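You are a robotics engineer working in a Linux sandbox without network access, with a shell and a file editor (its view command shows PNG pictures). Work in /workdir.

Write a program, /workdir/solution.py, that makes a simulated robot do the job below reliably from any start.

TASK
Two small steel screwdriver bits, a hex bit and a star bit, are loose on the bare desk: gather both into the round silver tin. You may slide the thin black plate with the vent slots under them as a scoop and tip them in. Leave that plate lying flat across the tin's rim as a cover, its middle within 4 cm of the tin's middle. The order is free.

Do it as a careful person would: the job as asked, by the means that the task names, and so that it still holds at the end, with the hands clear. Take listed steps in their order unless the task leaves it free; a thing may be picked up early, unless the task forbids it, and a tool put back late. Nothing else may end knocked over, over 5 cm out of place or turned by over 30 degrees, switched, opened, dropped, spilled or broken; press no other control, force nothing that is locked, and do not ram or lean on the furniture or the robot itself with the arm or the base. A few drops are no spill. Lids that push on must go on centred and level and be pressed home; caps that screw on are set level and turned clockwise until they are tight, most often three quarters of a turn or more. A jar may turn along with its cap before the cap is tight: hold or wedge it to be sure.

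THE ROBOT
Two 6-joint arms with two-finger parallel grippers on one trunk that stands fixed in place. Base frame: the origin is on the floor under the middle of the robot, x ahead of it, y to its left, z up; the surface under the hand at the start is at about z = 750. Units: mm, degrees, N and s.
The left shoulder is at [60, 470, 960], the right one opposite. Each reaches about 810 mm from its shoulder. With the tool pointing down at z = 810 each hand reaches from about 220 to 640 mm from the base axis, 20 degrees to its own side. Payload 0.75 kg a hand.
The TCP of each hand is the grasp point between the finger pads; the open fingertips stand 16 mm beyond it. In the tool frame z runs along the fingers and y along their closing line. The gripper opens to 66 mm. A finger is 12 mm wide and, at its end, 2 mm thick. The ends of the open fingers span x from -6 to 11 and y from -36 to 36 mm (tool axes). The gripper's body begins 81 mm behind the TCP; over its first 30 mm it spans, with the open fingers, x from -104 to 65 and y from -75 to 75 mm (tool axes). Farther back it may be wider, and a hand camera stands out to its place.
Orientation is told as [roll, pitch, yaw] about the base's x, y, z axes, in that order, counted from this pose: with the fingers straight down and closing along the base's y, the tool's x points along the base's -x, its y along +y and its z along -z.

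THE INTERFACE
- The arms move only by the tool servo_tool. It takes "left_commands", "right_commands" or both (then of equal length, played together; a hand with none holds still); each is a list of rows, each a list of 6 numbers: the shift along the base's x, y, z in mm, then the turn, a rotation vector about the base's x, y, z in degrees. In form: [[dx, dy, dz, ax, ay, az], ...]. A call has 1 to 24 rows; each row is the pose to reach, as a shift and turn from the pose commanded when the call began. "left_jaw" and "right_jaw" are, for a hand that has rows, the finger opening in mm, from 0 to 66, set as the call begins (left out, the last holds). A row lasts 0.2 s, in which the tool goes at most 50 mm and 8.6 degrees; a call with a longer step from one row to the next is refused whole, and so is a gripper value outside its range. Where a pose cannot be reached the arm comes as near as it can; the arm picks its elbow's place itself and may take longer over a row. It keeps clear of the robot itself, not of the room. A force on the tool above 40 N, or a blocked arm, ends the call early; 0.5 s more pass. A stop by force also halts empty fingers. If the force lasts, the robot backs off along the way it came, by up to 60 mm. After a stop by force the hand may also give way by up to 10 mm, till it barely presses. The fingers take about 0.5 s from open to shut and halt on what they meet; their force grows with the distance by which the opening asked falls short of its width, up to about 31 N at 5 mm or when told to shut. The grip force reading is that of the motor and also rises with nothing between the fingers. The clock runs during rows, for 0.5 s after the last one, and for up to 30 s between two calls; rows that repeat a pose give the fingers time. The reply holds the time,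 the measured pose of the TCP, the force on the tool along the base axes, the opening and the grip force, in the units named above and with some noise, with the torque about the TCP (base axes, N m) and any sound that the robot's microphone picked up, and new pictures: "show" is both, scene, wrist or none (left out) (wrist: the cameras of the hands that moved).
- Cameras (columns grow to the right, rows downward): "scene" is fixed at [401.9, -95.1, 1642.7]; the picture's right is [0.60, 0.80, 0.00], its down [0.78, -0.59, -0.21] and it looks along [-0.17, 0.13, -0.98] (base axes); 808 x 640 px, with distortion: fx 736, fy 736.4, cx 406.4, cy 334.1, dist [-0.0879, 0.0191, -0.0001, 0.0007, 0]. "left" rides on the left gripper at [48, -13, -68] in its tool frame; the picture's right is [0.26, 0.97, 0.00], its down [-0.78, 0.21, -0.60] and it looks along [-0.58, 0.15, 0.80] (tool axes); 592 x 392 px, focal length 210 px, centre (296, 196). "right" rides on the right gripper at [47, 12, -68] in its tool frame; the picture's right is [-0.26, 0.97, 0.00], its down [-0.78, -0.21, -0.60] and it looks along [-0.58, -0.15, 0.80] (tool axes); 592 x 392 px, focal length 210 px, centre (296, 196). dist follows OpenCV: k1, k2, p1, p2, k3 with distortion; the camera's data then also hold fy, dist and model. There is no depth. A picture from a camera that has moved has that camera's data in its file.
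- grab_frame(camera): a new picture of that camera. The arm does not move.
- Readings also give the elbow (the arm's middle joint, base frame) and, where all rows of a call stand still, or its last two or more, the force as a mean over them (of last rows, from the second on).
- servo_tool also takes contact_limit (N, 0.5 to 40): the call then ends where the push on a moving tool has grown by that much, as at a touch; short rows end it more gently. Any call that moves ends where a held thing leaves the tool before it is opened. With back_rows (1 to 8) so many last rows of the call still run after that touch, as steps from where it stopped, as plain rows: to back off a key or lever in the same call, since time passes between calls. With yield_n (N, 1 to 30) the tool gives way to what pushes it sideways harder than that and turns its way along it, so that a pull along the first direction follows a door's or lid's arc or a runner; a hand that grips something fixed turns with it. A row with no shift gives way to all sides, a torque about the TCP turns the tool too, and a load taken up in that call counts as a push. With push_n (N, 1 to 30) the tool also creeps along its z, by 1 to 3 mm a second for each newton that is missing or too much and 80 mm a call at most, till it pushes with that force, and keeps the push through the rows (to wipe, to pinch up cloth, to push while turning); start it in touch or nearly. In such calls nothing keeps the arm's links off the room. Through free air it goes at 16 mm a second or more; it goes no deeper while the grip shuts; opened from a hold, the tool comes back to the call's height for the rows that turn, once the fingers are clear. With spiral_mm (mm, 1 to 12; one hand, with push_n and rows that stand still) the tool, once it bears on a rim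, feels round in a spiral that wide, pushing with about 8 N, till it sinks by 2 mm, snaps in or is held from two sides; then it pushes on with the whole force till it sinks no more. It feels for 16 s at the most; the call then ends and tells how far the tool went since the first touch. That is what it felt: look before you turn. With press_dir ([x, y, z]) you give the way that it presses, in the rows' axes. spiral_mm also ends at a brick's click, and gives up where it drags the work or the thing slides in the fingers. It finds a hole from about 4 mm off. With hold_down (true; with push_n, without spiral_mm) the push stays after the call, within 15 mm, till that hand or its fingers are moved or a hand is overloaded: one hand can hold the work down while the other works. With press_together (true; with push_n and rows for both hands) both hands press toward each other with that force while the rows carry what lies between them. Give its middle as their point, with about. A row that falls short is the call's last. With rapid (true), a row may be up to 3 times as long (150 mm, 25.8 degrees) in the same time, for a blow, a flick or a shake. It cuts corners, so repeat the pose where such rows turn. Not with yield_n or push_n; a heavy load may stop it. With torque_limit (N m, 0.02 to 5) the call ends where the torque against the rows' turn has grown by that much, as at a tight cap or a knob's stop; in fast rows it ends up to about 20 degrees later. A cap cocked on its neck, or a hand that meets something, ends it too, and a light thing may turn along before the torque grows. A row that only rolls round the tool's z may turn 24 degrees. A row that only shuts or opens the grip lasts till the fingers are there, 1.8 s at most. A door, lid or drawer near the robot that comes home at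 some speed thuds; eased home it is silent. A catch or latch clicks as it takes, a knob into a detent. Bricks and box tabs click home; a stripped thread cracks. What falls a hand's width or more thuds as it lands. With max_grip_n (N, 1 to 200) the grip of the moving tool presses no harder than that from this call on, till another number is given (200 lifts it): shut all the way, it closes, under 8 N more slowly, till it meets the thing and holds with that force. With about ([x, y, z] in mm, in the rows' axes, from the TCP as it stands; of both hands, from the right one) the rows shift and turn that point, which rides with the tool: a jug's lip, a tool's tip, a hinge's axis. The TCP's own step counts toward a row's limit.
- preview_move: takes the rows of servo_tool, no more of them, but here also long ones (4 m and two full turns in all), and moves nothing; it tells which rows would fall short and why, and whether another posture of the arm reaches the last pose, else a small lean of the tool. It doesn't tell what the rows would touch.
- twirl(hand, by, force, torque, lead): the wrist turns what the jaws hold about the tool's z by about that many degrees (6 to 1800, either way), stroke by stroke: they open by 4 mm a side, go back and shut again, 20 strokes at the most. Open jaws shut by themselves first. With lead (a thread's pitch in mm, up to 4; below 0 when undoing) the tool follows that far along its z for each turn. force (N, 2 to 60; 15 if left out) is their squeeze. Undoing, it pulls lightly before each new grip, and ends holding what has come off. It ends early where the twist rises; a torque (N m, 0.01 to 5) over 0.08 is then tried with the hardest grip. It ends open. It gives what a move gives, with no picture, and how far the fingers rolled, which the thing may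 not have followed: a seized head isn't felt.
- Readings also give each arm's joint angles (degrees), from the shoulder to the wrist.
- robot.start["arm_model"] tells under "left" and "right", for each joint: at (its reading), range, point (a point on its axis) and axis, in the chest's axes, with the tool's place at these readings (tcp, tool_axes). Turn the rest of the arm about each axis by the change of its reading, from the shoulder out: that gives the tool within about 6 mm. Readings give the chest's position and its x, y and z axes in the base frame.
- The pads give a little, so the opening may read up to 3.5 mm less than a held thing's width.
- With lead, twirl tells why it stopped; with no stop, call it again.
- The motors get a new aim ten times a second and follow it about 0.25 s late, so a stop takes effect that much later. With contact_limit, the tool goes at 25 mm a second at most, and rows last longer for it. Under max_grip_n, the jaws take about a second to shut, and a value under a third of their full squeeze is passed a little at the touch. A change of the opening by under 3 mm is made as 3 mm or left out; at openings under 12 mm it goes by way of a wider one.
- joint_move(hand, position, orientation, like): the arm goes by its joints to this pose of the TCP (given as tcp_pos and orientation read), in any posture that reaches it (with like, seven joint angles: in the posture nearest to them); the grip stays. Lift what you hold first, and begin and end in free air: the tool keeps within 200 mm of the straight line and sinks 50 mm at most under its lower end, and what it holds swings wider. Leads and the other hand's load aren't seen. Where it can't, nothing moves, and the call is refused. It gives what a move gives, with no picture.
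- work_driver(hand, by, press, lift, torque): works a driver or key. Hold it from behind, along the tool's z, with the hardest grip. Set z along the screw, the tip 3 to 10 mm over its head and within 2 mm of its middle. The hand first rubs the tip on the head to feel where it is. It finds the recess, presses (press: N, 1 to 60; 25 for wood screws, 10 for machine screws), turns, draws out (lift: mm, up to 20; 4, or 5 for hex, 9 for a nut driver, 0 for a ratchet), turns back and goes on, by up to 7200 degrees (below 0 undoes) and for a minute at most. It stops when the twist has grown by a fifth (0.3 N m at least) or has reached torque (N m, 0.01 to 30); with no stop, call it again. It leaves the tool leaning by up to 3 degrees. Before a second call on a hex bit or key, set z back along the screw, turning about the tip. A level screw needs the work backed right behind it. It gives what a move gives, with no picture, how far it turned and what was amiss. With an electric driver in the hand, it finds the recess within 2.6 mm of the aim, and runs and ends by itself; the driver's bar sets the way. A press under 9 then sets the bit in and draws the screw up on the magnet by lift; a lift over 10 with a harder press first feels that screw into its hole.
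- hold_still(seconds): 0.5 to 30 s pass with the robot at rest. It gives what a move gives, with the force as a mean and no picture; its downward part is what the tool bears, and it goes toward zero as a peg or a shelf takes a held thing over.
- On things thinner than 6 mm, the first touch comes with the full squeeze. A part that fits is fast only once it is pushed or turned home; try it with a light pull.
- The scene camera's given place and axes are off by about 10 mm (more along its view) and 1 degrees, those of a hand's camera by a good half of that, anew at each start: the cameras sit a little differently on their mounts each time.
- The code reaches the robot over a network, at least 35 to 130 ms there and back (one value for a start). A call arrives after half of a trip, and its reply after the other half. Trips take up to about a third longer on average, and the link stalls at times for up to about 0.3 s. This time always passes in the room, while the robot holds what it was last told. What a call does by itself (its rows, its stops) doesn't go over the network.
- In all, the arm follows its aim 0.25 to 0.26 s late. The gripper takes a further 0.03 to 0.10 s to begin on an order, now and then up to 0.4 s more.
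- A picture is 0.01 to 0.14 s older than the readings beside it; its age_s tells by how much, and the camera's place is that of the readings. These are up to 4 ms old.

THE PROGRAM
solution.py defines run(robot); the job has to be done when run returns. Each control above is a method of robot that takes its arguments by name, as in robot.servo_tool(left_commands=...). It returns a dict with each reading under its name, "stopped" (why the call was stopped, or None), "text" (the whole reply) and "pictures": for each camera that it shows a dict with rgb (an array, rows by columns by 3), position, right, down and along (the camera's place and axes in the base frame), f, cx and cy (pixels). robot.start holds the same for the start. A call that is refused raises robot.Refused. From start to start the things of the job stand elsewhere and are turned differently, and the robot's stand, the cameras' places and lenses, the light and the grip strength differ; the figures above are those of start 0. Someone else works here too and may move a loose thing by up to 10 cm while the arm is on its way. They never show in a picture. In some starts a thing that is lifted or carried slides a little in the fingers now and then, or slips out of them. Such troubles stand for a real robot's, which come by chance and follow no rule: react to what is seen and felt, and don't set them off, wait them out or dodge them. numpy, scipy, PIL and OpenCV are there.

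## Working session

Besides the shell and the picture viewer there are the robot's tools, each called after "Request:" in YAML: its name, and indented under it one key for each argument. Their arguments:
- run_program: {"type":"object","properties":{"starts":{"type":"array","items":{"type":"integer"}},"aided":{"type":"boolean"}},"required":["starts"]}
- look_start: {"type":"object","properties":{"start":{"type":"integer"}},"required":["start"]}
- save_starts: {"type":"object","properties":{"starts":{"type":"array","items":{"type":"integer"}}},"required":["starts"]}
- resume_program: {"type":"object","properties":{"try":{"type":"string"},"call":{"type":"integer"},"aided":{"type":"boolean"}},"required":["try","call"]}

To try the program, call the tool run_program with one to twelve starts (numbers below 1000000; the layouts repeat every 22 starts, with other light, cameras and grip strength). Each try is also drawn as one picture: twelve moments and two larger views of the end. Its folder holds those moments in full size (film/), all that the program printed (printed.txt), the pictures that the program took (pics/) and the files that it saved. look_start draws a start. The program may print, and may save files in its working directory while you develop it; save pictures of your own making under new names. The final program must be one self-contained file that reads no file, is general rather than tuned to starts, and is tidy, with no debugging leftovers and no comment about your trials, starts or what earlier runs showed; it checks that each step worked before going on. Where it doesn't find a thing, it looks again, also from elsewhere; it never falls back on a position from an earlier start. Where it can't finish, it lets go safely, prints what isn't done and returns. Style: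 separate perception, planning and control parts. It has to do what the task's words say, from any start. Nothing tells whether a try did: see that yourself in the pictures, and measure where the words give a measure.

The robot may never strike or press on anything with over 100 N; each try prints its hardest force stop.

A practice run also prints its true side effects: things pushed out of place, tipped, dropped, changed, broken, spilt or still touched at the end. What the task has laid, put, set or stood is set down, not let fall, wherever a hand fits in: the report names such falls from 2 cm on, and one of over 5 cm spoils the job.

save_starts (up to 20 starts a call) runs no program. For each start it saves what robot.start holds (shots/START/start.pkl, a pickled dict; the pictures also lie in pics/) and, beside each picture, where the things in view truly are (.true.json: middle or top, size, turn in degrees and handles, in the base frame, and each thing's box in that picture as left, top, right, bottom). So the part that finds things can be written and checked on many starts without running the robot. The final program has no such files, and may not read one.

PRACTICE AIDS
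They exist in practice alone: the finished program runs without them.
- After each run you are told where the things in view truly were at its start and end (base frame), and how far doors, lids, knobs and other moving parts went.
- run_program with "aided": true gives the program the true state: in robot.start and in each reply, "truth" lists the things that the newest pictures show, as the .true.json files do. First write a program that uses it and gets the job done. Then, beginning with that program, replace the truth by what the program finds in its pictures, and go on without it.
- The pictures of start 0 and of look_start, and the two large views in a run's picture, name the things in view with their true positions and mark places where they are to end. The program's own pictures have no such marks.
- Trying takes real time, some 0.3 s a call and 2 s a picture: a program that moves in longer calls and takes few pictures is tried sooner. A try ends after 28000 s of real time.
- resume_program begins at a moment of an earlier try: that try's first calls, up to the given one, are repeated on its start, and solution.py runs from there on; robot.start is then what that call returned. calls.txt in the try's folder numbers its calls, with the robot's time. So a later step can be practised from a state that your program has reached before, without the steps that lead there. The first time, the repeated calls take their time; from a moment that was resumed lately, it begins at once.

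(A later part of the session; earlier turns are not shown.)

```bash
cd /workdir && cat src/b_per.py
```

```text
# ======================================================================================
# Perception
# ======================================================================================

def camera_pose(picture):
    axes = np.array([picture["right"], picture["down"], picture["along"]], float).T
    return Pose(np.array(picture["position"], float), Rotation.from_matrix(axes).as_matrix())


class View:
    """A picture with its camera; for a hand camera also with what the fingers hide."""

    def __init__(self, picture, pose=None):
        self.rgb = np.asarray(picture["rgb"], np.float32)
        self.pose = pose or camera_pose(picture)
        self.focal = np.array([picture["f"], picture.get("fy", picture["f"])])
        self.centre = np.array([picture["cx"], picture["cy"]]) - 0.5
        self.distortion = np.asarray(picture.get("dist", np.zeros(5)), float)
        self.open = np.zeros(self.rgb.shape[:2], np.uint8)
        self.open[2:-2, 2:-2] = 1

    def project(self, points):
        local = self.pose.to_inner(points)
        depth = np.maximum(local[..., 2], 1.0)
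        x, y = np.clip(local[..., 0] / depth, -9, 9), np.clip(local[..., 1] / depth, -9, 9)
        if self.distortion.any():
            k1, k2, p1, p2, k3 = self.distortion
            r2 = np.minimum(x * x + y * y, 1.0)
            gain = 1 + r2 * (k1 + r2 * (k2 + r2 * k3))
            x, y = (x * gain + 2 * p1 * x * y + p2 * (r2 + 2 * x * x),
                    y * gain + 2 * p2 * x * y + p1 * (r2 + 2 * y * y))
        return np.stack([x, y], -1) * self.focal + self.centre

    def without(self, points):
        """The same view with the convex hull of some points hidden."""
        other, hull = copy(self), cv2.convexHull(np.round(self.project(points)).astype(np.int32))
        other.open = cv2.polylines(cv2.fillConvexPoly(self.open.copy(), hull, 0), [hull], True, 0, 6)
        return other

    def without_fingers(self, tool, opening):
        body = np.r_[FINGER_EDGES.reshape(-1, 3), [[22, 45, -22], [10, 80, -40], [-45, 8, -62]]]
        first, second = np.split(tool.to_outer(on_both_fingers(body, opening)), 2)
        return self.without(first).without(second)

    def shows(self, pixels):
        return sample(self.open, pixels, order=0, mode="constant") > 0


def sample(image, pixels, order=1, mode="nearest"):
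    return map_coordinates(image, [pixels[..., 1], pixels[..., 0]], order=order, mode=mode)


def warmth(rgb):
    """High on wood, even in glare or shade; low on the plate, even where it shines."""
    return rgb[..., 0] - 0.5 * rgb[..., 2]


def yellowness(rgb):
    return (rgb[..., 0] - rgb[..., 2]) / (rgb.sum(-1) + 40.0)


def woodiness(rgb):
    """As warmth, but as high in deep shade as in full light."""
    return np.minimum(warmth(rgb) + 400 * np.maximum(yellowness(rgb) - 0.1, 0), 125)


def ramp(value, low, high):
    return np.clip((value - low) / (high - low), 0.0, 1.0)


def find_steps(image, pixels, normals, reach):
    """The strongest rise along each normal: its place and the levels before and after it."""
    offsets = np.arange(-reach - 3, reach + 3.01, 0.5)
    profile = sample(image, pixels[:, None] + normals[:, None] * offsets[:, None])
    peak = np.argmax((profile[:, 4:] - profile[:, :-4])[:, 4:-4], axis=1) + 6
    window = np.take_along_axis(profile, peak[:, None] + np.arange(-6, 7), axis=1)
    low, high = window[:, :2].mean(1), window[:, -2:].mean(1)
    share = np.clip((high[:, None] - window) / np.maximum(high - low, 1e-3)[:, None], -0.2, 1.2)
    place = offsets[peak] + 0.5 * (share.sum(1) - 6.5)
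    return pixels + normals * place[:, None], low, high


@dataclass
class Outline:
    """Points on a thing's edges, with the direction along the edge and the one out of it."""
    points: np.ndarray
    along: np.ndarray
    outward: np.ndarray

    def in_view(self, view, pose):
        """The points' pixels and the outward normals of the edges in the picture."""
        pixels, ahead, out = (view.project(pose.to_outer(self.points + step))
                              for step in (0.0, 0.5 * self.along, 0.5 * self.outward))
        normals = unit((ahead - pixels)[:, ::-1] * [1, -1] + 1e-9)
        return pixels, normals * np.sign(((out - pixels) * normals).sum(1))[:, None]


@dataclass
class Fit:
    pose: Pose
    seen: np.ndarray      # outline points that the picture could show
    matched: np.ndarray   # outline points that lie on an edge in the picture

    @property
    def share(self):
        return self.matched.sum() / max(self.seen.sum(), 1)


def place_outline(view, image, outline, poses, shifts, width, rise):
    """Of all poses with all shifts, the one that has most of the outline on a full rise of the image."""
    scores = []
    for pose in poses:
        inner, outer = (view.project(pose.to_outer(outline.points + way * outline.outward) + shifts[:, None])
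                        for way in (-width / 2, width / 2))
        steps = np.clip(sample(image, outer) - sample(image, inner), -rise / 3, rise)
        scores.append((steps * view.shows(outer)).sum(1))
    pose, shift = np.unravel_index(np.argmax(scores), np.shape(scores))
    return poses[pose].moved(shifts[shift])


def level_shifts(most, step):
    steps = np.arange(-most, most + 0.1, step)
    return np.array(list(product(steps, steps, [0.0])))


def fit_outline(view, image, outline, start, is_edge, reaches, spread, slack=1.0):
    """Move a pose till its outline lies on the edges in the image.

    reaches: how far (pixels) each round looks; spread: how far the pose may stray (6 values);
    slack: the distance (pixels) within which an edge counts as matched.
    """
    change = np.zeros(7)      # shift, turn, and a little bleed of the bright side over all edges
    spread = np.r_[spread, 1.5]

    def place(change):
        return outline.in_view(view, start.moved(change[:3], change[3:6]))

    for reach in reaches:
        pixels, normals = place(change)
        edges, low, high = find_steps(image, pixels, normals, reach)
        seen = view.shows(pixels)
        good = seen & view.shows(edges) & is_edge(low, high)
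        if good.sum() < 12:
            return None

        def misfit(change):
            pixels, normals = place(change)
            return ((edges - pixels) * normals).sum(1)[good] - 0.7 * np.tanh(change[6])

        scale = max(reach / 5, 0.35 * slack)
        change = least_squares(lambda c: np.r_[misfit(c), scale * c / spread], change,
                               loss="cauchy", f_scale=scale, max_nfev=30).x
    matched = good.copy()
    matched[good] = np.abs(misfit(change)) < slack
    return Fit(start.moved(change[:3], change[3:6]), seen, matched)


# ---- The hand camera's place on the gripper ------------------------------------------

def finger_outline(opening):
    """Outline of both fingers, and the number of the edge that each point lies on."""
    spans = [(0.06, 1.0, 20), (0.2, 0.8, 10), (0.06, 0.9, 24)] * 2
    outwards = [[1, 0, 0], [0, 0, 1], [-1, 0, 0]] * 2
    points, along, outward, edge = [], [], [], []
    for number, (a, b) in enumerate(on_both_fingers(FINGER_EDGES, opening)):
        for share in np.linspace(*spans[number]):
            points.append(a + share * (b - a))
            along.append(unit(b - a))
            outward.append(outwards[number] if number % 3 == 0 else [0, 1 if number < 3 else -1, 0])
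            edge.append(number)
    return Outline(np.array(points), np.array(along), np.array(outward, float)), np.array(edge)


def locate_camera(picture, nominal, opening):
    """The camera's pose in tool axes from the fingers' outline; None if that is unclear."""
    view = View(picture, nominal)
    grey = view.rgb.mean(2)
    outline, edge = finger_outline(opening)
    _, normals = outline.in_view(view, lying(0, 0, 0))
    shifts = np.array(list(product(np.arange(-18, 19, 2.0), np.arange(-14, 15, 2.0),
                                   np.arange(-24, 25, 2.0))))
    pixels = view.project(outline.points + shifts[:, None])
    inside, outside = sample(grey, pixels - 4 * normals), sample(grey, pixels + 4 * normals)
    score = (np.clip(outside - inside, -20, 40) - np.clip(inside - 90, 0, 30)) @ (1.0 + (edge % 3 == 1))
    fit = fit_outline(view, grey, outline, lying(*shifts[np.argmax(score)]),
                      lambda low, high: (high - low > 22) & (low < 100), (8, 4, 2),
                      [20, 20, 20, 1, 1, 1], slack=0.6)
    if fit is None or np.bincount(edge[fit.matched], minlength=6).min() < 6 or fit.share < 0.65:
        return None
    return fit.pose.inverse() @ nominal


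# ---- Top views, in which things have their true size ---------------------------------

class TopView:
    """A picture redrawn on a level plane; rows run along y and columns along x."""

    def __init__(self, view, z, step, near=None, radius=None):
        low, high = WORK_AREA if near is None else (near[:2] - radius, near[:2] + radius)
        self.origin, self.step = low, step
        x, y = np.meshgrid(np.arange(low[0], high[0], step), np.arange(low[1], high[1], step))
        self.points = np.stack([x, y, np.full_like(x, z)], -1)
        self.pixels = view.project(self.points).astype(np.float32)
        rays = self.points - view.pose.at
        steep = -rays[..., 2] > 0.38 * np.linalg.norm(rays, axis=-1)
        self.rgb = cv2.remap(view.rgb, self.pixels, None, cv2.INTER_LINEAR)
        self.seen = (view.shows(self.pixels) & steep).astype(np.float32)

    def point(self, row, column):
        return self.points[row, column]

    def cells(self, points):
        return (np.asarray(points)[..., :2] - self.origin) / self.step

    def distances(self, point):
        return np.linalg.norm(self.points[..., :2] - point[:2], axis=-1)

    def filled(self):
        """The picture with hidden cells filled in from the seen ones near them."""
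        near = cv2.blur(self.rgb * self.seen[..., None], (25, 25))
        near /= cv2.blur(self.seen, (25, 25))[..., None] + 1e-6
        return np.where(self.seen[..., None] > 0, self.rgb, near.clip(0, 255))

    def shifted(self, image, shift):
        """The image's values at some distance (x, y) from each cell."""
        matrix = np.c_[np.eye(2), -shift / self.step]
        return cv2.warpAffine(image, matrix, image.shape[1::-1], borderMode=cv2.BORDER_REPLICATE)

    def kernel_grid(self, radius, yaw=0.0):
        """Coordinates along and across a direction, for the cells of a filter kernel."""
        count = int(np.ceil(radius / self.step))
        x, y = np.meshgrid(*[np.arange(-count, count + 1) * self.step] * 2)
        c, s = np.cos(np.radians(yaw)), np.sin(np.radians(yaw))
        return c * x + s * y, c * y - s * x

    def average(self, image, kernel, unseen=None):
        """Mean of an image under a kernel; hidden cells count as the value unseen."""
        kernel = kernel.astype(np.float32) / kernel.sum()
        filled = np.where(self.seen > 0, image - unseen, 0).astype(np.float32)
        return cv2.filter2D(filled, -1, kernel, borderType=cv2.BORDER_CONSTANT) + unseen

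    def peaks(self, score, least, apart, count):
        """Rows and columns of the best separate maxima of a score."""
        score, found = score.copy(), []
        while len(found) < count and score.max() > least:
            row, column = np.unravel_index(np.argmax(score), score.shape)
            found.append((row, column))
            cv2.circle(score, (int(column), int(row)), int(apart / self.step), float(least), -1)
        return found

    def wood(self):
        """How much each cell looks like bare desk, 0 to 1."""
        rgb = cv2.GaussianBlur(self.rgb, (0, 0), 0.7)
        red, green = rgb[..., 0], rgb[..., 1]
        glare = ramp(red, 110, 200)
        return (ramp(yellowness(rgb) + 0.06 * glare, 0.10, 0.16) * ramp(red, 45, 75)
                * ramp(green / (red + 1), 0.55, 0.64))


@dataclass
class Sighting:
    pose: Pose
    score: float


# ---- The bits ------------------------------------------------------------------------

def find_bits(view, desk_z=DESK_Z, near=None, radius=None):
    """Short steel-coloured bars with bare desk all round them, the clearest first."""
    top = TopView(view, desk_z + BIT_WIDTH / 2, 1.0, near, radius)
    ground = cv2.medianBlur(top.filled().astype(np.uint8), 21).astype(np.float32)
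    gain = (top.rgb[..., 0] + 1) / (ground[..., 0] + 1)
    steel = (top.rgb[..., 2] - ground[..., 2] * np.minimum(gain, 1.1)) / (ground[..., 0] + 10)
    bare = (ramp(np.abs(yellowness(top.rgb) - yellowness(ground)), 0.10, 0.05)
            * ramp(gain, 0.4, 0.6) * ramp(top.rgb[..., 1] / (top.rgb[..., 0] + 1), 0.55, 0.64)
            * ramp(yellowness(ground), 0.03, 0.06) * ramp(ground[..., 0], 45, 70))
    steel = np.clip(steel, -0.1, 0.4) * ramp(gain, 0.45, 0.7)
    best, best_yaw = np.zeros(gain.shape, np.float32), np.zeros(gain.shape)
    for yaw in np.arange(0, 180, 10.0):
        along, across = top.kernel_grid(24, yaw)
        core = ramp(np.abs(across), 2.2, 1.0)
        halves = [top.average(steel, core * (np.abs(along - s * 7) < 6.5), 0.0) for s in (-1, 1)]
        bands = [(np.abs(along - s * 20) < 2.5) & (np.abs(across) < 3) for s in (-1, 1)]
        bands += [(np.abs(across - s * 6) < 1.6) & (np.abs(along) < 18) for s in (-1, 1)]
        around = np.min([top.average(bare, band, 0.6) for band in bands], axis=0)
        score = (np.minimum(*halves) + 0.25 * np.maximum(*halves)) * ramp(around, 0.45, 0.85)
        best_yaw[score > best] = yaw
        best = np.maximum(best, score).astype(np.float32)
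    found = []
    for row, column in top.peaks(best, 0.06, 8, 12):
        pose = centre_on_bar(top, steel, lying(*top.point(row, column), best_yaw[row, column]))
        if (pose is not None and stands_alone(view, pose, best[row, column])
                and all(flat_distance(pose.at, other.pose.at) > 6 for other in found)):
            found.append(Sighting(pose, float(best[row, column])))
    return found


def nearest_bit(view, desk_z, near, radius):
    """The pose of the clearest bit within some distance of a point, from a close view."""
    found = [bit for bit in find_bits(view, desk_z, near, radius + 30) if flat_distance(bit.pose.at, near) < radius]
    return found[0].pose if found and found[0].score > 0.12 else None


def centre_on_bar(top, steel, guess):
    """Middle and direction of a bar, with x toward its thick end; None if no bit has its size."""
    along, across = np.meshgrid(np.arange(-22, 22.1, 0.5), np.arange(-4.5, 4.6, 0.5))
    for _ in range(3):
        patch = sample(steel * top.seen, top.cells(guess.to_outer(np.stack([along, across, 0 * along], -1))))
        weight = np.clip(patch - 0.25 * patch.max(), 0, None)
        girth = weight.sum(0)
        solid = np.flatnonzero(girth > 0.12 * girth.max())
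        if len(solid) < 20:
            return None
        first, last = along[0, solid[0]], along[0, solid[-1]]
        slope, offset = np.polyfit(along.ravel(), across.ravel(), 1, w=np.sqrt(weight.ravel()))
        middle = (first + last) / 2
        guess = guess @ lying(middle, offset + slope * middle, 0, np.degrees(np.arctan(slope)))
    if not 0.72 < (last - first) / BIT_LENGTH < 1.3:
        return None
    thick_ahead = (weight * (along - middle)).sum() > 0
    return guess if thick_ahead else guess @ lying(0, 0, 0, 180)


def stands_alone(view, bar, score):
    """Whether a bar is no part of a larger thing; a very clear one may have something at one side."""
    along, across = np.meshgrid(np.arange(-21, 21.1, 0.5), np.arange(-8, 8.1, 0.5))
    pixels = view.project(bar.to_outer(np.stack([along, across, 0 * along], -1)))
    yellow, seen = sample(yellowness(view.rgb), pixels), view.shows(pixels)
    zones = [(np.abs(along - 7 * end) < 7) & (side * across > 4.5) for end in (-1, 1) for side in (-1, 1)]
    zones += [(end * along > 17.5) & (np.abs(across) < 4) for end in (-1, 1)]
    core = np.median(yellow[(np.abs(along) < 12) & (np.abs(across) < 1.1)])
    steps = sorted(np.percentile(yellow[zone & seen], 25) - core for zone in zones if (zone & seen).sum() > 5)
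    return len(steps) > 2 and (steps[0] > max(0.43 * steps[-1], 0.03) or (score > 0.28 and steps[2] > 0.12))


# ---- The tin -------------------------------------------------------------------------

def rim_outline():
    angles = np.radians(np.arange(0, 360, 3))
    outward = np.stack([np.cos(angles), np.sin(angles), 0 * angles], -1)
    return Outline(TIN_RADIUS * outward, np.cross(UP, outward), outward)


def rim_points(rim):
    return rim.at + rim_outline().points


def find_tin(view, desk_z=DESK_Z, near=None, radius=None):
    """A pale grey disc with a sharp rim and mostly desk round it; the pose is that of the rim."""
    top = TopView(view, desk_z + TIN_HEIGHT, 2.0, near, radius)
    x, y = top.kernel_grid(TIN_RADIUS + 12)
    ring = np.hypot(x, y) - TIN_RADIUS
    grey = top.rgb.mean(2)
    colourless = ramp(np.abs(yellowness(top.rgb)), 0.16, 0.08)
    rough = np.abs(np.log(grey + 20) - cv2.GaussianBlur(np.log(grey + 20), (0, 0), 2.0))
    sharp = ramp(cv2.dilate(rough, np.ones((3, 3))), 0.04, 0.2)
    score = (ramp(top.average(colourless, ring < -5, 0.85), 0.6, 1.0)
             * ramp(top.average(top.wood(), np.abs(ring - 7) < 4, 0.55), 0.2, 1.0)
             * ramp(top.average(grey, ring < -12, 70.0), 45, 85)
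             * ramp(top.average(sharp, np.abs(ring + 1) < 2, 0.5), 0.3, 1.0))
    found = [Sighting(lying(*top.point(row, column)), float(score[row, column]))
             for row, column in top.peaks(score, 0.1, 40, 1)]
    return found[0] if found else None


def fit_rim(view, guess):
    """The rim's middle in three dimensions, from a close view and a guess that may be 2 cm off."""
    yellow, outline = cv2.GaussianBlur(yellowness(view.rgb), (0, 0), 0.7), rim_outline()
    start = place_outline(view, yellow, outline, [guess.moved(up * UP) for up in (-4, 0, 4)],
                          level_shifts(21, 1.5), 3.0, 0.09)
    fit = fit_outline(view, yellow, outline, start, lambda low, high: (high - low > 0.04) & (low < 0.16),
                      (4, 3), [20, 20, 4, 1.5, 1.5, 0.01], slack=2.0)
    if fit is None or abs(fit.pose.at[2] - guess.at[2]) > 15 or tilt(fit.pose) > 9:
        return None
    return fit if fit.matched.sum() >= 22 and fit.share > 0.55 else None


def measure_tin(view, desk_z, near):
    """The pose of the tin's rim from a close view, wherever near a point the tin stands."""
    found = find_tin(view, desk_z, near, 150)
    for guess in ([found.pose] if found else []) + [lying(*near[:2], desk_z + TIN_HEIGHT)]:
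        fit = fit_rim(view, guess)
        if fit is not None:
            return lying(*fit.pose.at)
    return None


def tin_has_left(view, rim):
    """Whether bare desk shows through what can be seen of the tin's opening."""
    top = TopView(view, rim.at[2], 1.0, rim.at, TIN_RADIUS)
    opening = (top.distances(rim.at) < TIN_RADIUS - 2) & (top.seen > 0)
    return top.wood()[opening].sum() > 0.5 * opening.sum() + 20


def count_bits_in_tin(view, rim):
    """The number of bars of a bit's size that are warmer in tone than the tin's floor."""
    top = TopView(view, rim.at[2] - TIN_HEIGHT + 3, 0.5, rim.at, TIN_RADIUS)
    floor = cv2.medianBlur(top.filled().astype(np.uint8), 31).astype(np.float32)
    tint = np.clip((yellowness(top.rgb) - yellowness(floor)) / 0.03, -1, 1)
    contrast = ramp(np.abs(np.log((top.rgb.sum(-1) + 30) / (floor.sum(-1) + 30))), 0.0, 0.2)
    steel = 0.6 * tint + 0.4 * contrast
    on_floor = top.distances(rim.at) < TIN_RADIUS - 9

    def bar_score(yaw):
        along, across = top.kernel_grid(16, yaw)
        thirds = []
        for middle in (-8, 0, 8):
            left, core, right = (top.average(steel, (np.abs(along - middle) < 4.5) & (np.abs(across - aside) < 1.1), 0.0)
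                                 for aside in (-4, 0, 4))
            thirds.append(core - (left + right) / 2)
        return on_floor * (0.6 * np.min(thirds, axis=0) + 0.4 * np.mean(thirds, axis=0))

    yaws = np.arange(0, 180, 7.5)
    for count in range(BIT_COUNT):
        scores = np.array([bar_score(yaw) for yaw in yaws])
        turned, row, column = np.unravel_index(np.argmax(scores), scores.shape)
        if scores.max() < 0.42:
            return count
        local = np.abs(lying(*top.point(row, column), yaws[turned]).to_inner(top.points))
        steel[(local[..., 0] < BIT_LENGTH / 2 + 4) & (local[..., 1] < BIT_WIDTH / 2 + 1)] = 0.2
    return BIT_COUNT


# ---- The plate -----------------------------------------------------------------------

def plate_outline(spacing=2.0, sides=range(4)):
    """Outline of the plate's top face (x along it), and the side that each point lies on."""
    half = np.array([PLATE_LENGTH, PLATE_WIDTH, 0.0]) / 2
    points, along, outward, side = [], [], [], []
    for number in sides:
        out = PLATE_SIDES[number]
        direction = np.cross(UP, out)
        span = np.abs(direction) @ half - 5
        for offset in np.arange(-span, span + 0.1, spacing):
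            points.append(out * half + offset * direction)
            along.append(direction)
            outward.append(out)
            side.append(number)
    return Outline(np.array(points), np.array(along), np.array(outward)), np.array(side)


def find_plate(view, z=DESK_Z, near=None, radius=None, least=0.32):
    """A grey rectangle of the plate's size with a sharp step to a warmer tone along three or four sides."""
    top = TopView(view, z + PLATE_THICKNESS, 2.0, near, radius)
    warm, yellow = warmth(top.rgb), yellowness(top.rgb)
    cues = np.dstack([ramp(warm, 125, 85) * ramp(yellow, 0.22, 0.12), top.seen, warm / 35, yellow / 0.14])
    a, b = PLATE_LENGTH / 2, PLATE_WIDTH / 2
    best, best_yaw = np.zeros(warm.shape), np.zeros(warm.shape)
    for yaw in range(0, 180, 5):
        along, across = top.kernel_grid(np.hypot(a, b), yaw)
        end, flank = turn([0, 0, yaw])[:2, :2].T
        sides = []
        for step, line in ((5 * end, (np.abs(along - a + 1) < 1.2) & (np.abs(across) < b - 3)),
                           (4 * flank, (np.abs(across - b) < 1.2) & (np.abs(along) < a - 6))):
            pair = top.shifted(cues, -step), top.shifted(cues, step)
            for way in (1, -1):
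                inner, outer = pair[::way]
                rise = np.maximum(outer[..., 2] - inner[..., 2], outer[..., 3] - inner[..., 3])
                rise = np.where(inner[..., 1] * outer[..., 1] > 0.99, inner[..., 0] * np.clip(rise, -0.3, 1), 0.4)
                sides.append(top.average(rise, line[::way, ::way], 0.4))
        inside = top.average(cues[..., 0], (np.abs(along) < a - 5) & (np.abs(across) < b - 4), 0.7)
        sides = np.clip(np.sort(sides, axis=0), 0, 1)
        score = ramp(inside, 0.5, 0.95) * (0.5 * sides[0] + 0.5 * sides[1]) * sides[2] * sides[3]
        best_yaw[score > best] = yaw
        best = np.maximum(best, score)
    found = [Sighting(lying(*top.point(row, column), best_yaw[row, column]), float(best[row, column]))
             for row, column in top.peaks(cv2.blur(best.astype(np.float32), (3, 3)), least, 40, 1)]
    return found[0] if found else None


def fit_plate(view, guess, error=4.0, sides=range(4), least_sides=3, sway=15.0):
    """The full pose of the plate's top face from a close view; error and sway: how far off the guess may be."""
    outline, side = plate_outline(sides=sides)
    facing = ((guess.to_inner(view.pose.at) - outline.points) * outline.outward).sum(1) > 0
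    outline.points[facing, 2] -= PLATE_THICKNESS
    scale = view.focal[0] / np.linalg.norm(guess.at - view.pose.at)
    fit = fit_outline(view, warmth(view.rgb), outline, guess,
                      lambda low, high: (high - low > 12) & (low < 125),
                      (round(error * scale) + 2, round(error * scale / 2) + 2, 3, 2),
                      sway * np.array([2, 2, 2, 1, 1, 1]))
    if fit is None:
        return None
    counts = np.bincount(side[fit.matched], minlength=4)
    return fit if (counts >= 5).sum() >= least_sides and counts.sum() >= 40 and fit.share > 0.55 else None


def plate_corners(plate, margin=0.0):
    half = np.array([PLATE_LENGTH / 2 + margin, PLATE_WIDTH / 2 + margin, 0.0])
    return plate.to_outer(half * [[1, 1, 0], [1, -1, 0], [-1, -1, 0], [-1, 1, 0]])


def track_plate(view, guess, rim):
    """As fit_plate, from very close, for a plate that has kept its tilt but may seem a centimetre off."""
    sides = [0, 1] + [end for end in (2, 3) if not is_propped(guess, rim)
                      or flat_distance(guess.to_outer(PLATE_SIDES[end] * PLATE_LENGTH / 2), rim.at) > TIN_RADIUS]
    poses = [guess.moved(up * UP, yaw * UP) for up in range(-6, 7, 2) for yaw in (-1.5, 0, 1.5)]
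    placed = place_outline(view, woodiness(view.rgb), plate_outline(5.5, sides)[0], poses,
                           level_shifts(12, 1.5), 2.0, 60.0)
    fits = [fit_plate(view, start, error, sides, 2, 2.5) for start, error in ((guess, 3.0), (placed, 1.0))]
    fits = [fit for fit in fits if fit and angle_between(fit.pose.axes[:, 2], guess.axes[:, 2]) < 5]
    return max(fits, key=lambda fit: fit.share, default=None)


def leaning_poses(level, desk_z):
    """A level pose tipped in all the ways that the tin could prop up, with one corner on the desk."""
    poses = []
    for roll, pitch in product(range(-36, 37, 12), range(-36, 37, 9)):
        pose = level @ Pose(np.zeros(3), turn([roll, pitch, 0]))
        if 14 < tilt(pose) < 40:
            poses.append(pose.moved(UP * (desk_z + PLATE_THICKNESS - plate_corners(pose)[:, 2].min())))
    return poses


def is_at_tin(plate, rim):
    """Whether the plate is near enough to the tin to lie on it or against it."""
    return flat_distance(plate.at, rim.at) < TIN_RADIUS + 0.6 * PLATE_LENGTH


def is_propped(plate, rim):
    """Whether the plate is held up over or against the tin."""
    return is_at_tin(plate, rim) and plate.at[2] > rim.at[2] - 0.7 * TIN_HEIGHT


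def can_rest(plate, desk_z, rim):
    """Whether the desk or the tin could bear the plate in this pose."""
    lowest = plate_corners(plate)[:, 2].min() - desk_z
    at_tin = is_at_tin(plate, rim)
    return tilt(plate) < (42 if at_tin else 15) and -18 < lowest < 15 + at_tin * TIN_HEIGHT


def measure_plate(view, desk_z, near, rim):
    """The pose of the plate from a close view, whether it lies on the desk, on the tin or against it."""
    fits = []
    for height in (0.0, TIN_HEIGHT, 0.6 * TIN_HEIGHT):
        found = find_plate(view, desk_z + height, near, 140, least=0.1)
        if found is None or not can_rest(found.pose, desk_z, rim):
            continue
        poses = [found.pose @ lying(0, 0, 0, yaw) for yaw in range(-10, 11, 5)]
        if 0 < height < TIN_HEIGHT:
            poses = [pose for level in poses for pose in leaning_poses(level, desk_z)]
        start = place_outline(view, woodiness(view.rgb), plate_outline(5.5)[0], poses, level_shifts(12, 3), 5.0, 30.0)
        fit = fit_plate(view, start) or fit_plate(view.without(rim_points(rim)), start)
        if fit is None or not can_rest(fit.pose, desk_z, rim) or np.abs(start.step_to(fit.pose)).max() > 20:
            continue
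        fits.append(fit)
        if fit.share > 0.9 and fit.matched.sum() > 90:
            break
    return max(fits, key=lambda fit: fit.matched.sum()).pose if fits else None


# ---- What stands in the fingers' way -------------------------------------------------

def walls(feet, heights):
    """Points at the foot, middle and top of upright walls."""
    return np.concatenate([feet + share * np.reshape(heights, (-1, 1)) * UP for share in (0.0, 0.5, 1.0)])


def tin_wall(rim):
    return walls(rim_points(rim) - TIN_HEIGHT * UP, TIN_HEIGHT)


def find_obstacles(view, desk_z, near, rim, plate):
    """Points on the sides of the things round a place, but for the plate; the desk's edge has no height."""
    top = TopView(view, desk_z, 2.0, near, 130)
    patch = np.ones((5, 5))
    wood = top.wood() * top.seen > 0.85
    if not wood.any():
        return tin_wall(rim)
    yellow, light = (cue / np.median(cue[wood]) for cue in (yellowness(top.rgb), top.rgb.sum(-1)))
    least_step = 0.18 + 0.25 * ramp(light, 0.9, 1.2)      # glare also pales the desk, but softly
    border = cv2.morphologyEx((yellow < 0.72).astype(np.uint8), cv2.MORPH_OPEN, patch) > 0
    border &= (cv2.dilate(yellow * wood, patch) > yellow + least_step) & (cv2.erode(top.seen, patch) > 0)
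    _, pieces, sizes, _ = cv2.connectedComponentsWithStats(border.astype(np.uint8))
    border &= sizes[pieces, cv2.CC_STAT_AREA] >= 14
    border &= top.distances(rim.at) > TIN_RADIUS + 20
    if plate is not None:
        local = np.abs(plate.to_inner(top.points))
        border &= (local[..., 0] > PLATE_LENGTH / 2 + 5) | (local[..., 1] > PLATE_WIDTH / 2 + 5)
    behind_bare_desk = np.maximum.accumulate(cv2.erode(wood * 1.0, np.ones((3, 3))), axis=1) > 0
    return np.r_[walls(top.points[border], CLUTTER_HEIGHT * behind_bare_desk[border]), tin_wall(rim)]
```

```bash
cd /workdir && cat src/d_ctl.py; cat dev/blind.py; cat dev/rec.py; cat tr.sh; cat dev/sum.sh; ls; ls runs 2>/dev/null | tail
```

```text
# ======================================================================================
# Control
# ======================================================================================

# Half the band (degrees) that each joint's command crosses before friction lets the joint follow,
# and the least turn for which that is worth doing. The shoulder's band and droop grow with the reach.
JOINT_BAND = np.array([0.09, 1.1, 0.36, 0.17, 0.22, 0.2])
JOINT_STEP = np.array([0.04, 0.08, 0.1, 0.12, 0.12, 0.15])
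SHOULDER_DROOP, USUAL_REACH = 1.7, 500.0
MOST_ROWS = 22
FIRM_TOUCH = 17.0        # upward force that is more than the joints' friction
SLIDE_PRESS, SLIDE_LAG = 5.0, 8.0


class StepFailed(Exception):
    """A step did not work; the job looks at the desk again and goes on from what it sees."""


@dataclass
class Load:
    taken_at: Pose
    width: float


class Arm:
    """Moves one arm and looks through its camera. Poses are in the frame of its readings."""

    def __init__(self, robot, side):
        self.robot, self.side = robot, side
        start = robot.start
        chest = Pose(np.array(start["chest position"]), np.array(start["chest axes"]).T)
        self.kinematics = Kinematics(start["arm_model"][side], chest)
        self.play = np.zeros(6)          # where each joint's command stands in its band, -1 to 1
        self.load = None
        self.desk_z = DESK_Z             # the desk's height as this arm reads it
        self.read(start)
        self.nominal_mount = self.pose.inverse() @ camera_pose(start["pictures"][side])
        self.mounts = []
        self.calibrate(start["pictures"][side])

    def read(self, reply):
        axes = Rotation.from_euler("xyz", reply[f"{self.side}_orientation"], degrees=True).as_matrix()
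        self.pose = Pose(np.array(reply[f"{self.side}_tcp_pos"], float), axes @ TOOL_DOWN)
        self.joints = np.array(reply[f"{self.side}_joint angles"])[self.kinematics.movable]
        self.opening = reply[f"{self.side}_gripper_width"]
        self.grip_force = reply[f"{self.side}_grip_force"]
        self.support = reply[f"{self.side}_wrist_force"][2]

    # ---- Seeing

    def calibrate(self, picture):
        mount = locate_camera(picture, self.nominal_mount, self.opening)
        if mount is not None:
            self.mounts.append(self.nominal_mount.step_to(mount))

    def look(self):
        picture = self.robot.grab_frame(camera=self.side)["pictures"][self.side]
        if self.opening > JAW_OPEN - 2 and len(self.mounts) < 5:
            self.calibrate(picture)
        change = np.median(self.mounts, axis=0) if self.mounts else np.zeros(6)
        view = View(picture, self.pose @ self.nominal_mount.moved(change[:3], change[3:]))
        return view.without_fingers(self.pose, self.opening)

    # ---- Moving

    def send(self, rows, jaw=None, **order):
        order[f"{self.side}_commands"] = np.round(rows, 3).tolist()
        if jaw is not None:
            order[f"{self.side}_jaw"] = float(jaw)
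        reply = self.robot.servo_tool(**order)
        self.read(reply)
        if reply["stopped"]:
            raise StepFailed(f"the {self.side} arm was stopped: {reply['stopped']}")

    def lead(self, jacobian, play):
        """How far the commanded pose must lie from the wanted one."""
        angles = JOINT_BAND * play
        angles[1] = (angles[1] - SHOULDER_DROOP) * np.degrees(np.linalg.norm(jacobian[:2, 0])) / USUAL_REACH
        return jacobian @ angles

    def move(self, target, pace=22.0, jaw=None):
        """Go straight to a pose; each joint's command leads by its friction band and its droop."""
        step = self.pose.step_to(target)
        count = int(np.ceil(max(np.linalg.norm(step[:3]) / pace, np.linalg.norm(step[3:]) / 4.5, 1)))
        if count > MOST_ROWS:
            self.move(self.pose.moved(step[:3] / 2, step[3:] / 2), pace, jaw)
            return self.move(target, pace)
        travel, play, rows = np.zeros(6), self.play, []
        jacobian = self.kinematics.jacobian(self.joints)
        first = self.lead(jacobian, play)
        for row in range(1, count + 1):
            advance = np.linalg.solve(jacobian, step / count)
            travel += advance
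            play = np.clip(play + advance / JOINT_STEP, -1, 1)
            jacobian = self.kinematics.jacobian(self.joints + travel)
            lead, done = self.lead(jacobian, play), step * row / count
            rotation = turn(lead[3:]) @ turn(done[3:]) @ turn(-first[3:])
            rows.append(np.r_[done[:3] + lead[:3] - first[:3], turn_vector(rotation)])
        self.send(rows + rows[-1:], jaw)
        self.reckon_play(play, travel, np.linalg.solve(jacobian, self.pose.step_to(target)))

    def reckon_play(self, play, travel, missed):
        """A joint that followed its command is at the edge of its band; one that fell short may be within it."""
        followed = (np.abs(play) == 1) & (play * (travel - missed) > JOINT_STEP)
        self.play = np.where(followed, play, np.clip(play + missed / JOINT_BAND, -1, 1))

    def settle(self, target, within=1.5, degrees=1.0, **options):
        """Move to a pose and correct till the readings agree with it."""
        for _ in range(4):
            self.move(target, **options)
            step = self.pose.step_to(target)
            if np.linalg.norm(step[:3]) < within and np.linalg.norm(step[3:]) < degrees:
                return
            if np.linalg.norm(step[:3]) > 30:
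                break
        if np.linalg.norm(step[:3]) > 10:
            raise StepFailed(f"the {self.side} arm does not reach its goal")

    def height(self):
        """Of the lower fingertip over the desk."""
        return tips_height(self.pose, self.opening).min() - self.desk_z

    def rise(self, height):
        """Go straight up till the fingertips are this high over the desk."""
        if height - self.height() > 3:
            self.settle(self.pose.moved((height - self.height()) * UP), within=4.0, degrees=3.0, pace=10)

    def carry(self, target):
        """Go level to over a pose, turning early and in short legs so that the height is kept."""
        self.rise(CARRY_HEIGHT)
        target = target.moved(UP * (self.desk_z + CARRY_HEIGHT - tips_height(target, self.opening).min()))
        start, step = self.pose, self.pose.step_to(target)
        leg = 1 / max(np.linalg.norm(step[:3]) / 60, np.linalg.norm(step[3:]) / 15, 1e-3)
        for share in np.arange(leg / 4, 1 - leg / 4, leg):
            self.move(start.moved(step[:3] * share, step[3:] * min(2 * share, 1)), pace=15)
        self.settle(target, within=3.0, degrees=1.5, pace=15)

    def touch_down(self, target, beyond):
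        """Sink through a pose in short steps till something holds the hand up; False if nothing does."""
        if self.pose.at[2] > target.at[2] + 7:
            self.move(target.moved(4 * UP), pace=6)
        heights = [self.pose.at[2]]
        while heights[-1] > target.at[2] - beyond:
            self.move(self.pose.moved(-2.5 * UP))
            heights.append(self.pose.at[2])
            stalled = len(heights) > 2 and heights[-3] - heights[-1] < 1.6
            if stalled or (heights[-2] - heights[-1] < 0.6 and self.support > FIRM_TOUCH):
                return True
        return False

    def nudge(self, shift, rotation=(0, 0, 0)):
        """Change the command a little, as for a hand that bears on something."""
        self.send(np.tile(np.r_[shift, rotation], (2, 1)))

    def slide(self, shift):
        """Move sideways, bearing down on what the fingertips rest on."""
        shift = shift + SLIDE_LAG * unit(shift)
        count = min(int(np.ceil(np.linalg.norm(shift) / 3)), MOST_ROWS - 4)
        shares = np.r_[np.zeros(4), np.arange(1, count + 1) / count, 1.0]
        self.send(np.outer(shares, np.r_[shift, 0, 0, 0]), push_n=SLIDE_PRESS, press_dir=[0, 0, -1])

    def park(self):
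        """Go up and aside, out of the scene camera's view of the work."""
        shoulder = self.kinematics.shoulder
        target = Pose(np.array([shoulder[0] + 170, 0.83 * shoulder[1], DESK_Z + 270]), tool_axes(0))
        if np.linalg.norm(target.at - self.pose.at) > 30:
            self.rise(TRAVEL_HEIGHT)
            self.move(target, jaw=JAW_OPEN)

    def approach(self, target):
        """Come with open fingers, above all things, to a pose over the desk."""
        if flat_distance(self.pose.at, target.at) > 60:
            self.rise(TRAVEL_HEIGHT)
            self.move(target.moved(30 * UP), jaw=JAW_OPEN)
        self.settle(target, within=4.0, degrees=2.0, jaw=JAW_OPEN)

    # ---- Gripping

    def set_jaw(self, opening):
        self.send(np.zeros((4, 6)), opening)

    def grip(self, width):
        """Close on a thing of this width; whether it is between the fingers."""
        self.load = Load(self.pose, width)
        self.set_jaw(max(width - 7, 0))
        return self.is_holding()

    def is_holding(self):
        return self.load is not None and -3.4 < self.opening - self.load.width < 3 and self.grip_force > 4

    def let_go(self):
        """Open far enough to free the load, and go up."""
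        self.set_jaw(min(self.load.width + 11, JAW_OPEN))
        self.load = None
        self.rise(TRAVEL_HEIGHT)

    def put_back(self):
        """Set down where it was taken whatever is still held."""
        if self.is_holding():
            if flat_distance(self.pose.at, self.load.taken_at.at) > 10:
                self.carry(self.load.taken_at)
            self.touch_down(self.load.taken_at, 10)
        if self.load is not None:
            self.let_go()


# ---- experiment: the scene camera shows nothing
_overview = Job.overview
def _blind(self):
    v = _overview(self); v.rgb = v.rgb * 0 + 30; return v
Job.overview = _blind


# ---- development recorder
import pickle as _pickle
np.set_printoptions(precision=1, suppress=True, linewidth=200)
_LOG = []
_OUT = open("trace.txt", "w")
def note(*words):
    print("   #", *words, file=_OUT)
_print = print
def print(*w, **k):
    _print(*w, **k)
    if not k: _print("   #!!", *w, file=_OUT)
class _Rec:
    def __init__(s, r): s._r = r; s.start = r.start; s.Refused = r.Refused; s.n = 0; _LOG.append(dict(r.start, n=0, kind="start"))
    def __getattr__(s, name):
        def f(**k):
            s.n += 1
            o = getattr(s._r, name)(**k)
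            _LOG.append(dict(o, n=s.n, kind=name, args=k))
            if name == "grab_frame": print(f"{s.n:3d} picture {k['camera']}", file=_OUT)
            elif name == "servo_tool":
                h = "left" if "left_commands" in k else "right"; r = k[h + "_commands"]
                print(f"{s.n:3d} {h[0]} t{o['time']:.0f} p{np.array(o[h+'_tcp_pos'])} o{np.array(o[h+'_orientation'])} Fz{o[h+'_wrist_force'][2]} w{o[h+'_gripper_width']} g{o[h+'_grip_force']:.0f} {o['stopped'] or ''} {o.get('sound') or ''}", file=_OUT)
            return o
        return f
_look = Arm.look
def _look2(self, *a, **k):
    v = _look(self, *a, **k); _LOG[-1].update(cam=(v.pose.at, v.pose.axes), tool=(self.pose.at, self.pose.axes), opening=self.opening, desk_z=self.desk_z, side=self.side, mounts=len(self.mounts)); return v
Arm.look = _look2
_move = Arm.move
def _move2(self, target, *a, **k):
    _move(self, target, *a, **k); e = target.step_to(self.pose); _LOG[-1].update(err=e)
    print("        err", e, file=_OUT)
Arm.move = _move2
def _fmt(r):
    if isinstance(r, list): return "[" + "; ".join(_fmt(x) for x in r[:5]) + "]"
    if isinstance(r, Pose): return f"{r.at} y{heading(r.axes[:,0]):.0f}" + (f" n{np.degrees(r.axes[:2,2])}" if r.axes[2,2] < 0.99999 else "")
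    if isinstance(r, Sighting): return f"{_fmt(r.pose)} s{r.score:.2f}"
    if isinstance(r, Fit): return f"{_fmt(r.pose)} {r.matched.sum()}/{r.seen.sum()}"
    if isinstance(r, BitGrasp): return f"G(e{int(r.by_ends)} p{r.pitch} r{r.roll} o{r.opening} c{r.cost:.1f})"
    if isinstance(r, PlateGrasp): return f"P(p{r.pitch} a{r.along} c{r.cost:.1f})"
    return str(r)
def _spy(name, first=False):
    f = globals().get(name)
    if f is None: return
    def g(*a, **k):
        r = f(*a, **k); note(name, _fmt(r[:1] if first else r))
        _LOG[-1].setdefault("spy", []).append((name, _fmt(r), [(x.at, x.axes) if isinstance(x, Pose) else x for x in a if not isinstance(x, (View, Kinematics))]))
        return r
    globals()[name] = g
for _n in "find_bits find_tin fit_rim find_plate measure_plate track_plate count_bits_in_tin plan_plate_shift tin_has_left covers".split(): _spy(_n)
_spy("plan_bit_grasps", True); _spy("plan_plate_grasps", True)
_run = run
def run(robot):
    try: _run(_Rec(robot))
    finally:
        _OUT.close(); _pickle.dump(_LOG, open("log.pkl", "wb"))
#!/bin/bash
# compact trace: tr.sh run [from] [to] [full]
d=/workdir/runs/$1; [ -d $d ] || d=$(ls -d /workdir/runs/$1* | head -1)
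awk -v a=${2:-0} -v b=${3:-9999} '/^ *[0-9]+ /{n=$1} n>=a&&n<=b{ if($1=="err"){sub(/^ *err/," e");printf "%s",$0} else if($1=="#"){printf " %s",$0} else printf "\n%s",$0 } END{print ""}' $d/trace.txt | sed -E 's/\[ +/[/g; s/ +/ /g; s/ \]/]/g; s/\. / /g; s/\.\]/]/g; s/array//g; s/np\.(float|int)(64|32)//g; s/([0-9]\.[0-9]{2})[0-9]+/\1/g; s/(e \[[^ ]+ [^ ]+ [^ ]+) [^]]*\]/\1]/g; s/ g[01] / /; s/ t[0-9]+ / /' | if [ -z "$4" ]; then grep -E 'picture|#|stop|e \[[^ ]+ [^ ]+ -?([6-9]|[0-9]{2})' | cut -c1-260; else cut -c1-260; fi
#!/bin/bash
for d in /workdir/runs/$1_*; do echo "== $(basename $d): $(sed -E 's/Trying again: //; s/; the commanded.*//; s/the (left|right) arm was stopped: stopped in row [0-9]+ \((left|right) hand\): //' $d/printed.txt | uniq -c | tr -s ' ' | tr '\n' ';')"; done
__pycache__
build.sh
cams.py
dev
lst.py
mm.py
mont.py
pics
runs
shots
solution.py
src
src_ctx2
src_ctx4
start0
tr.sh
018_start46
018_start47
018_start48
018_start49
018_start50
018_start51
018_start52
018_start55
019_start4
019_start55
```

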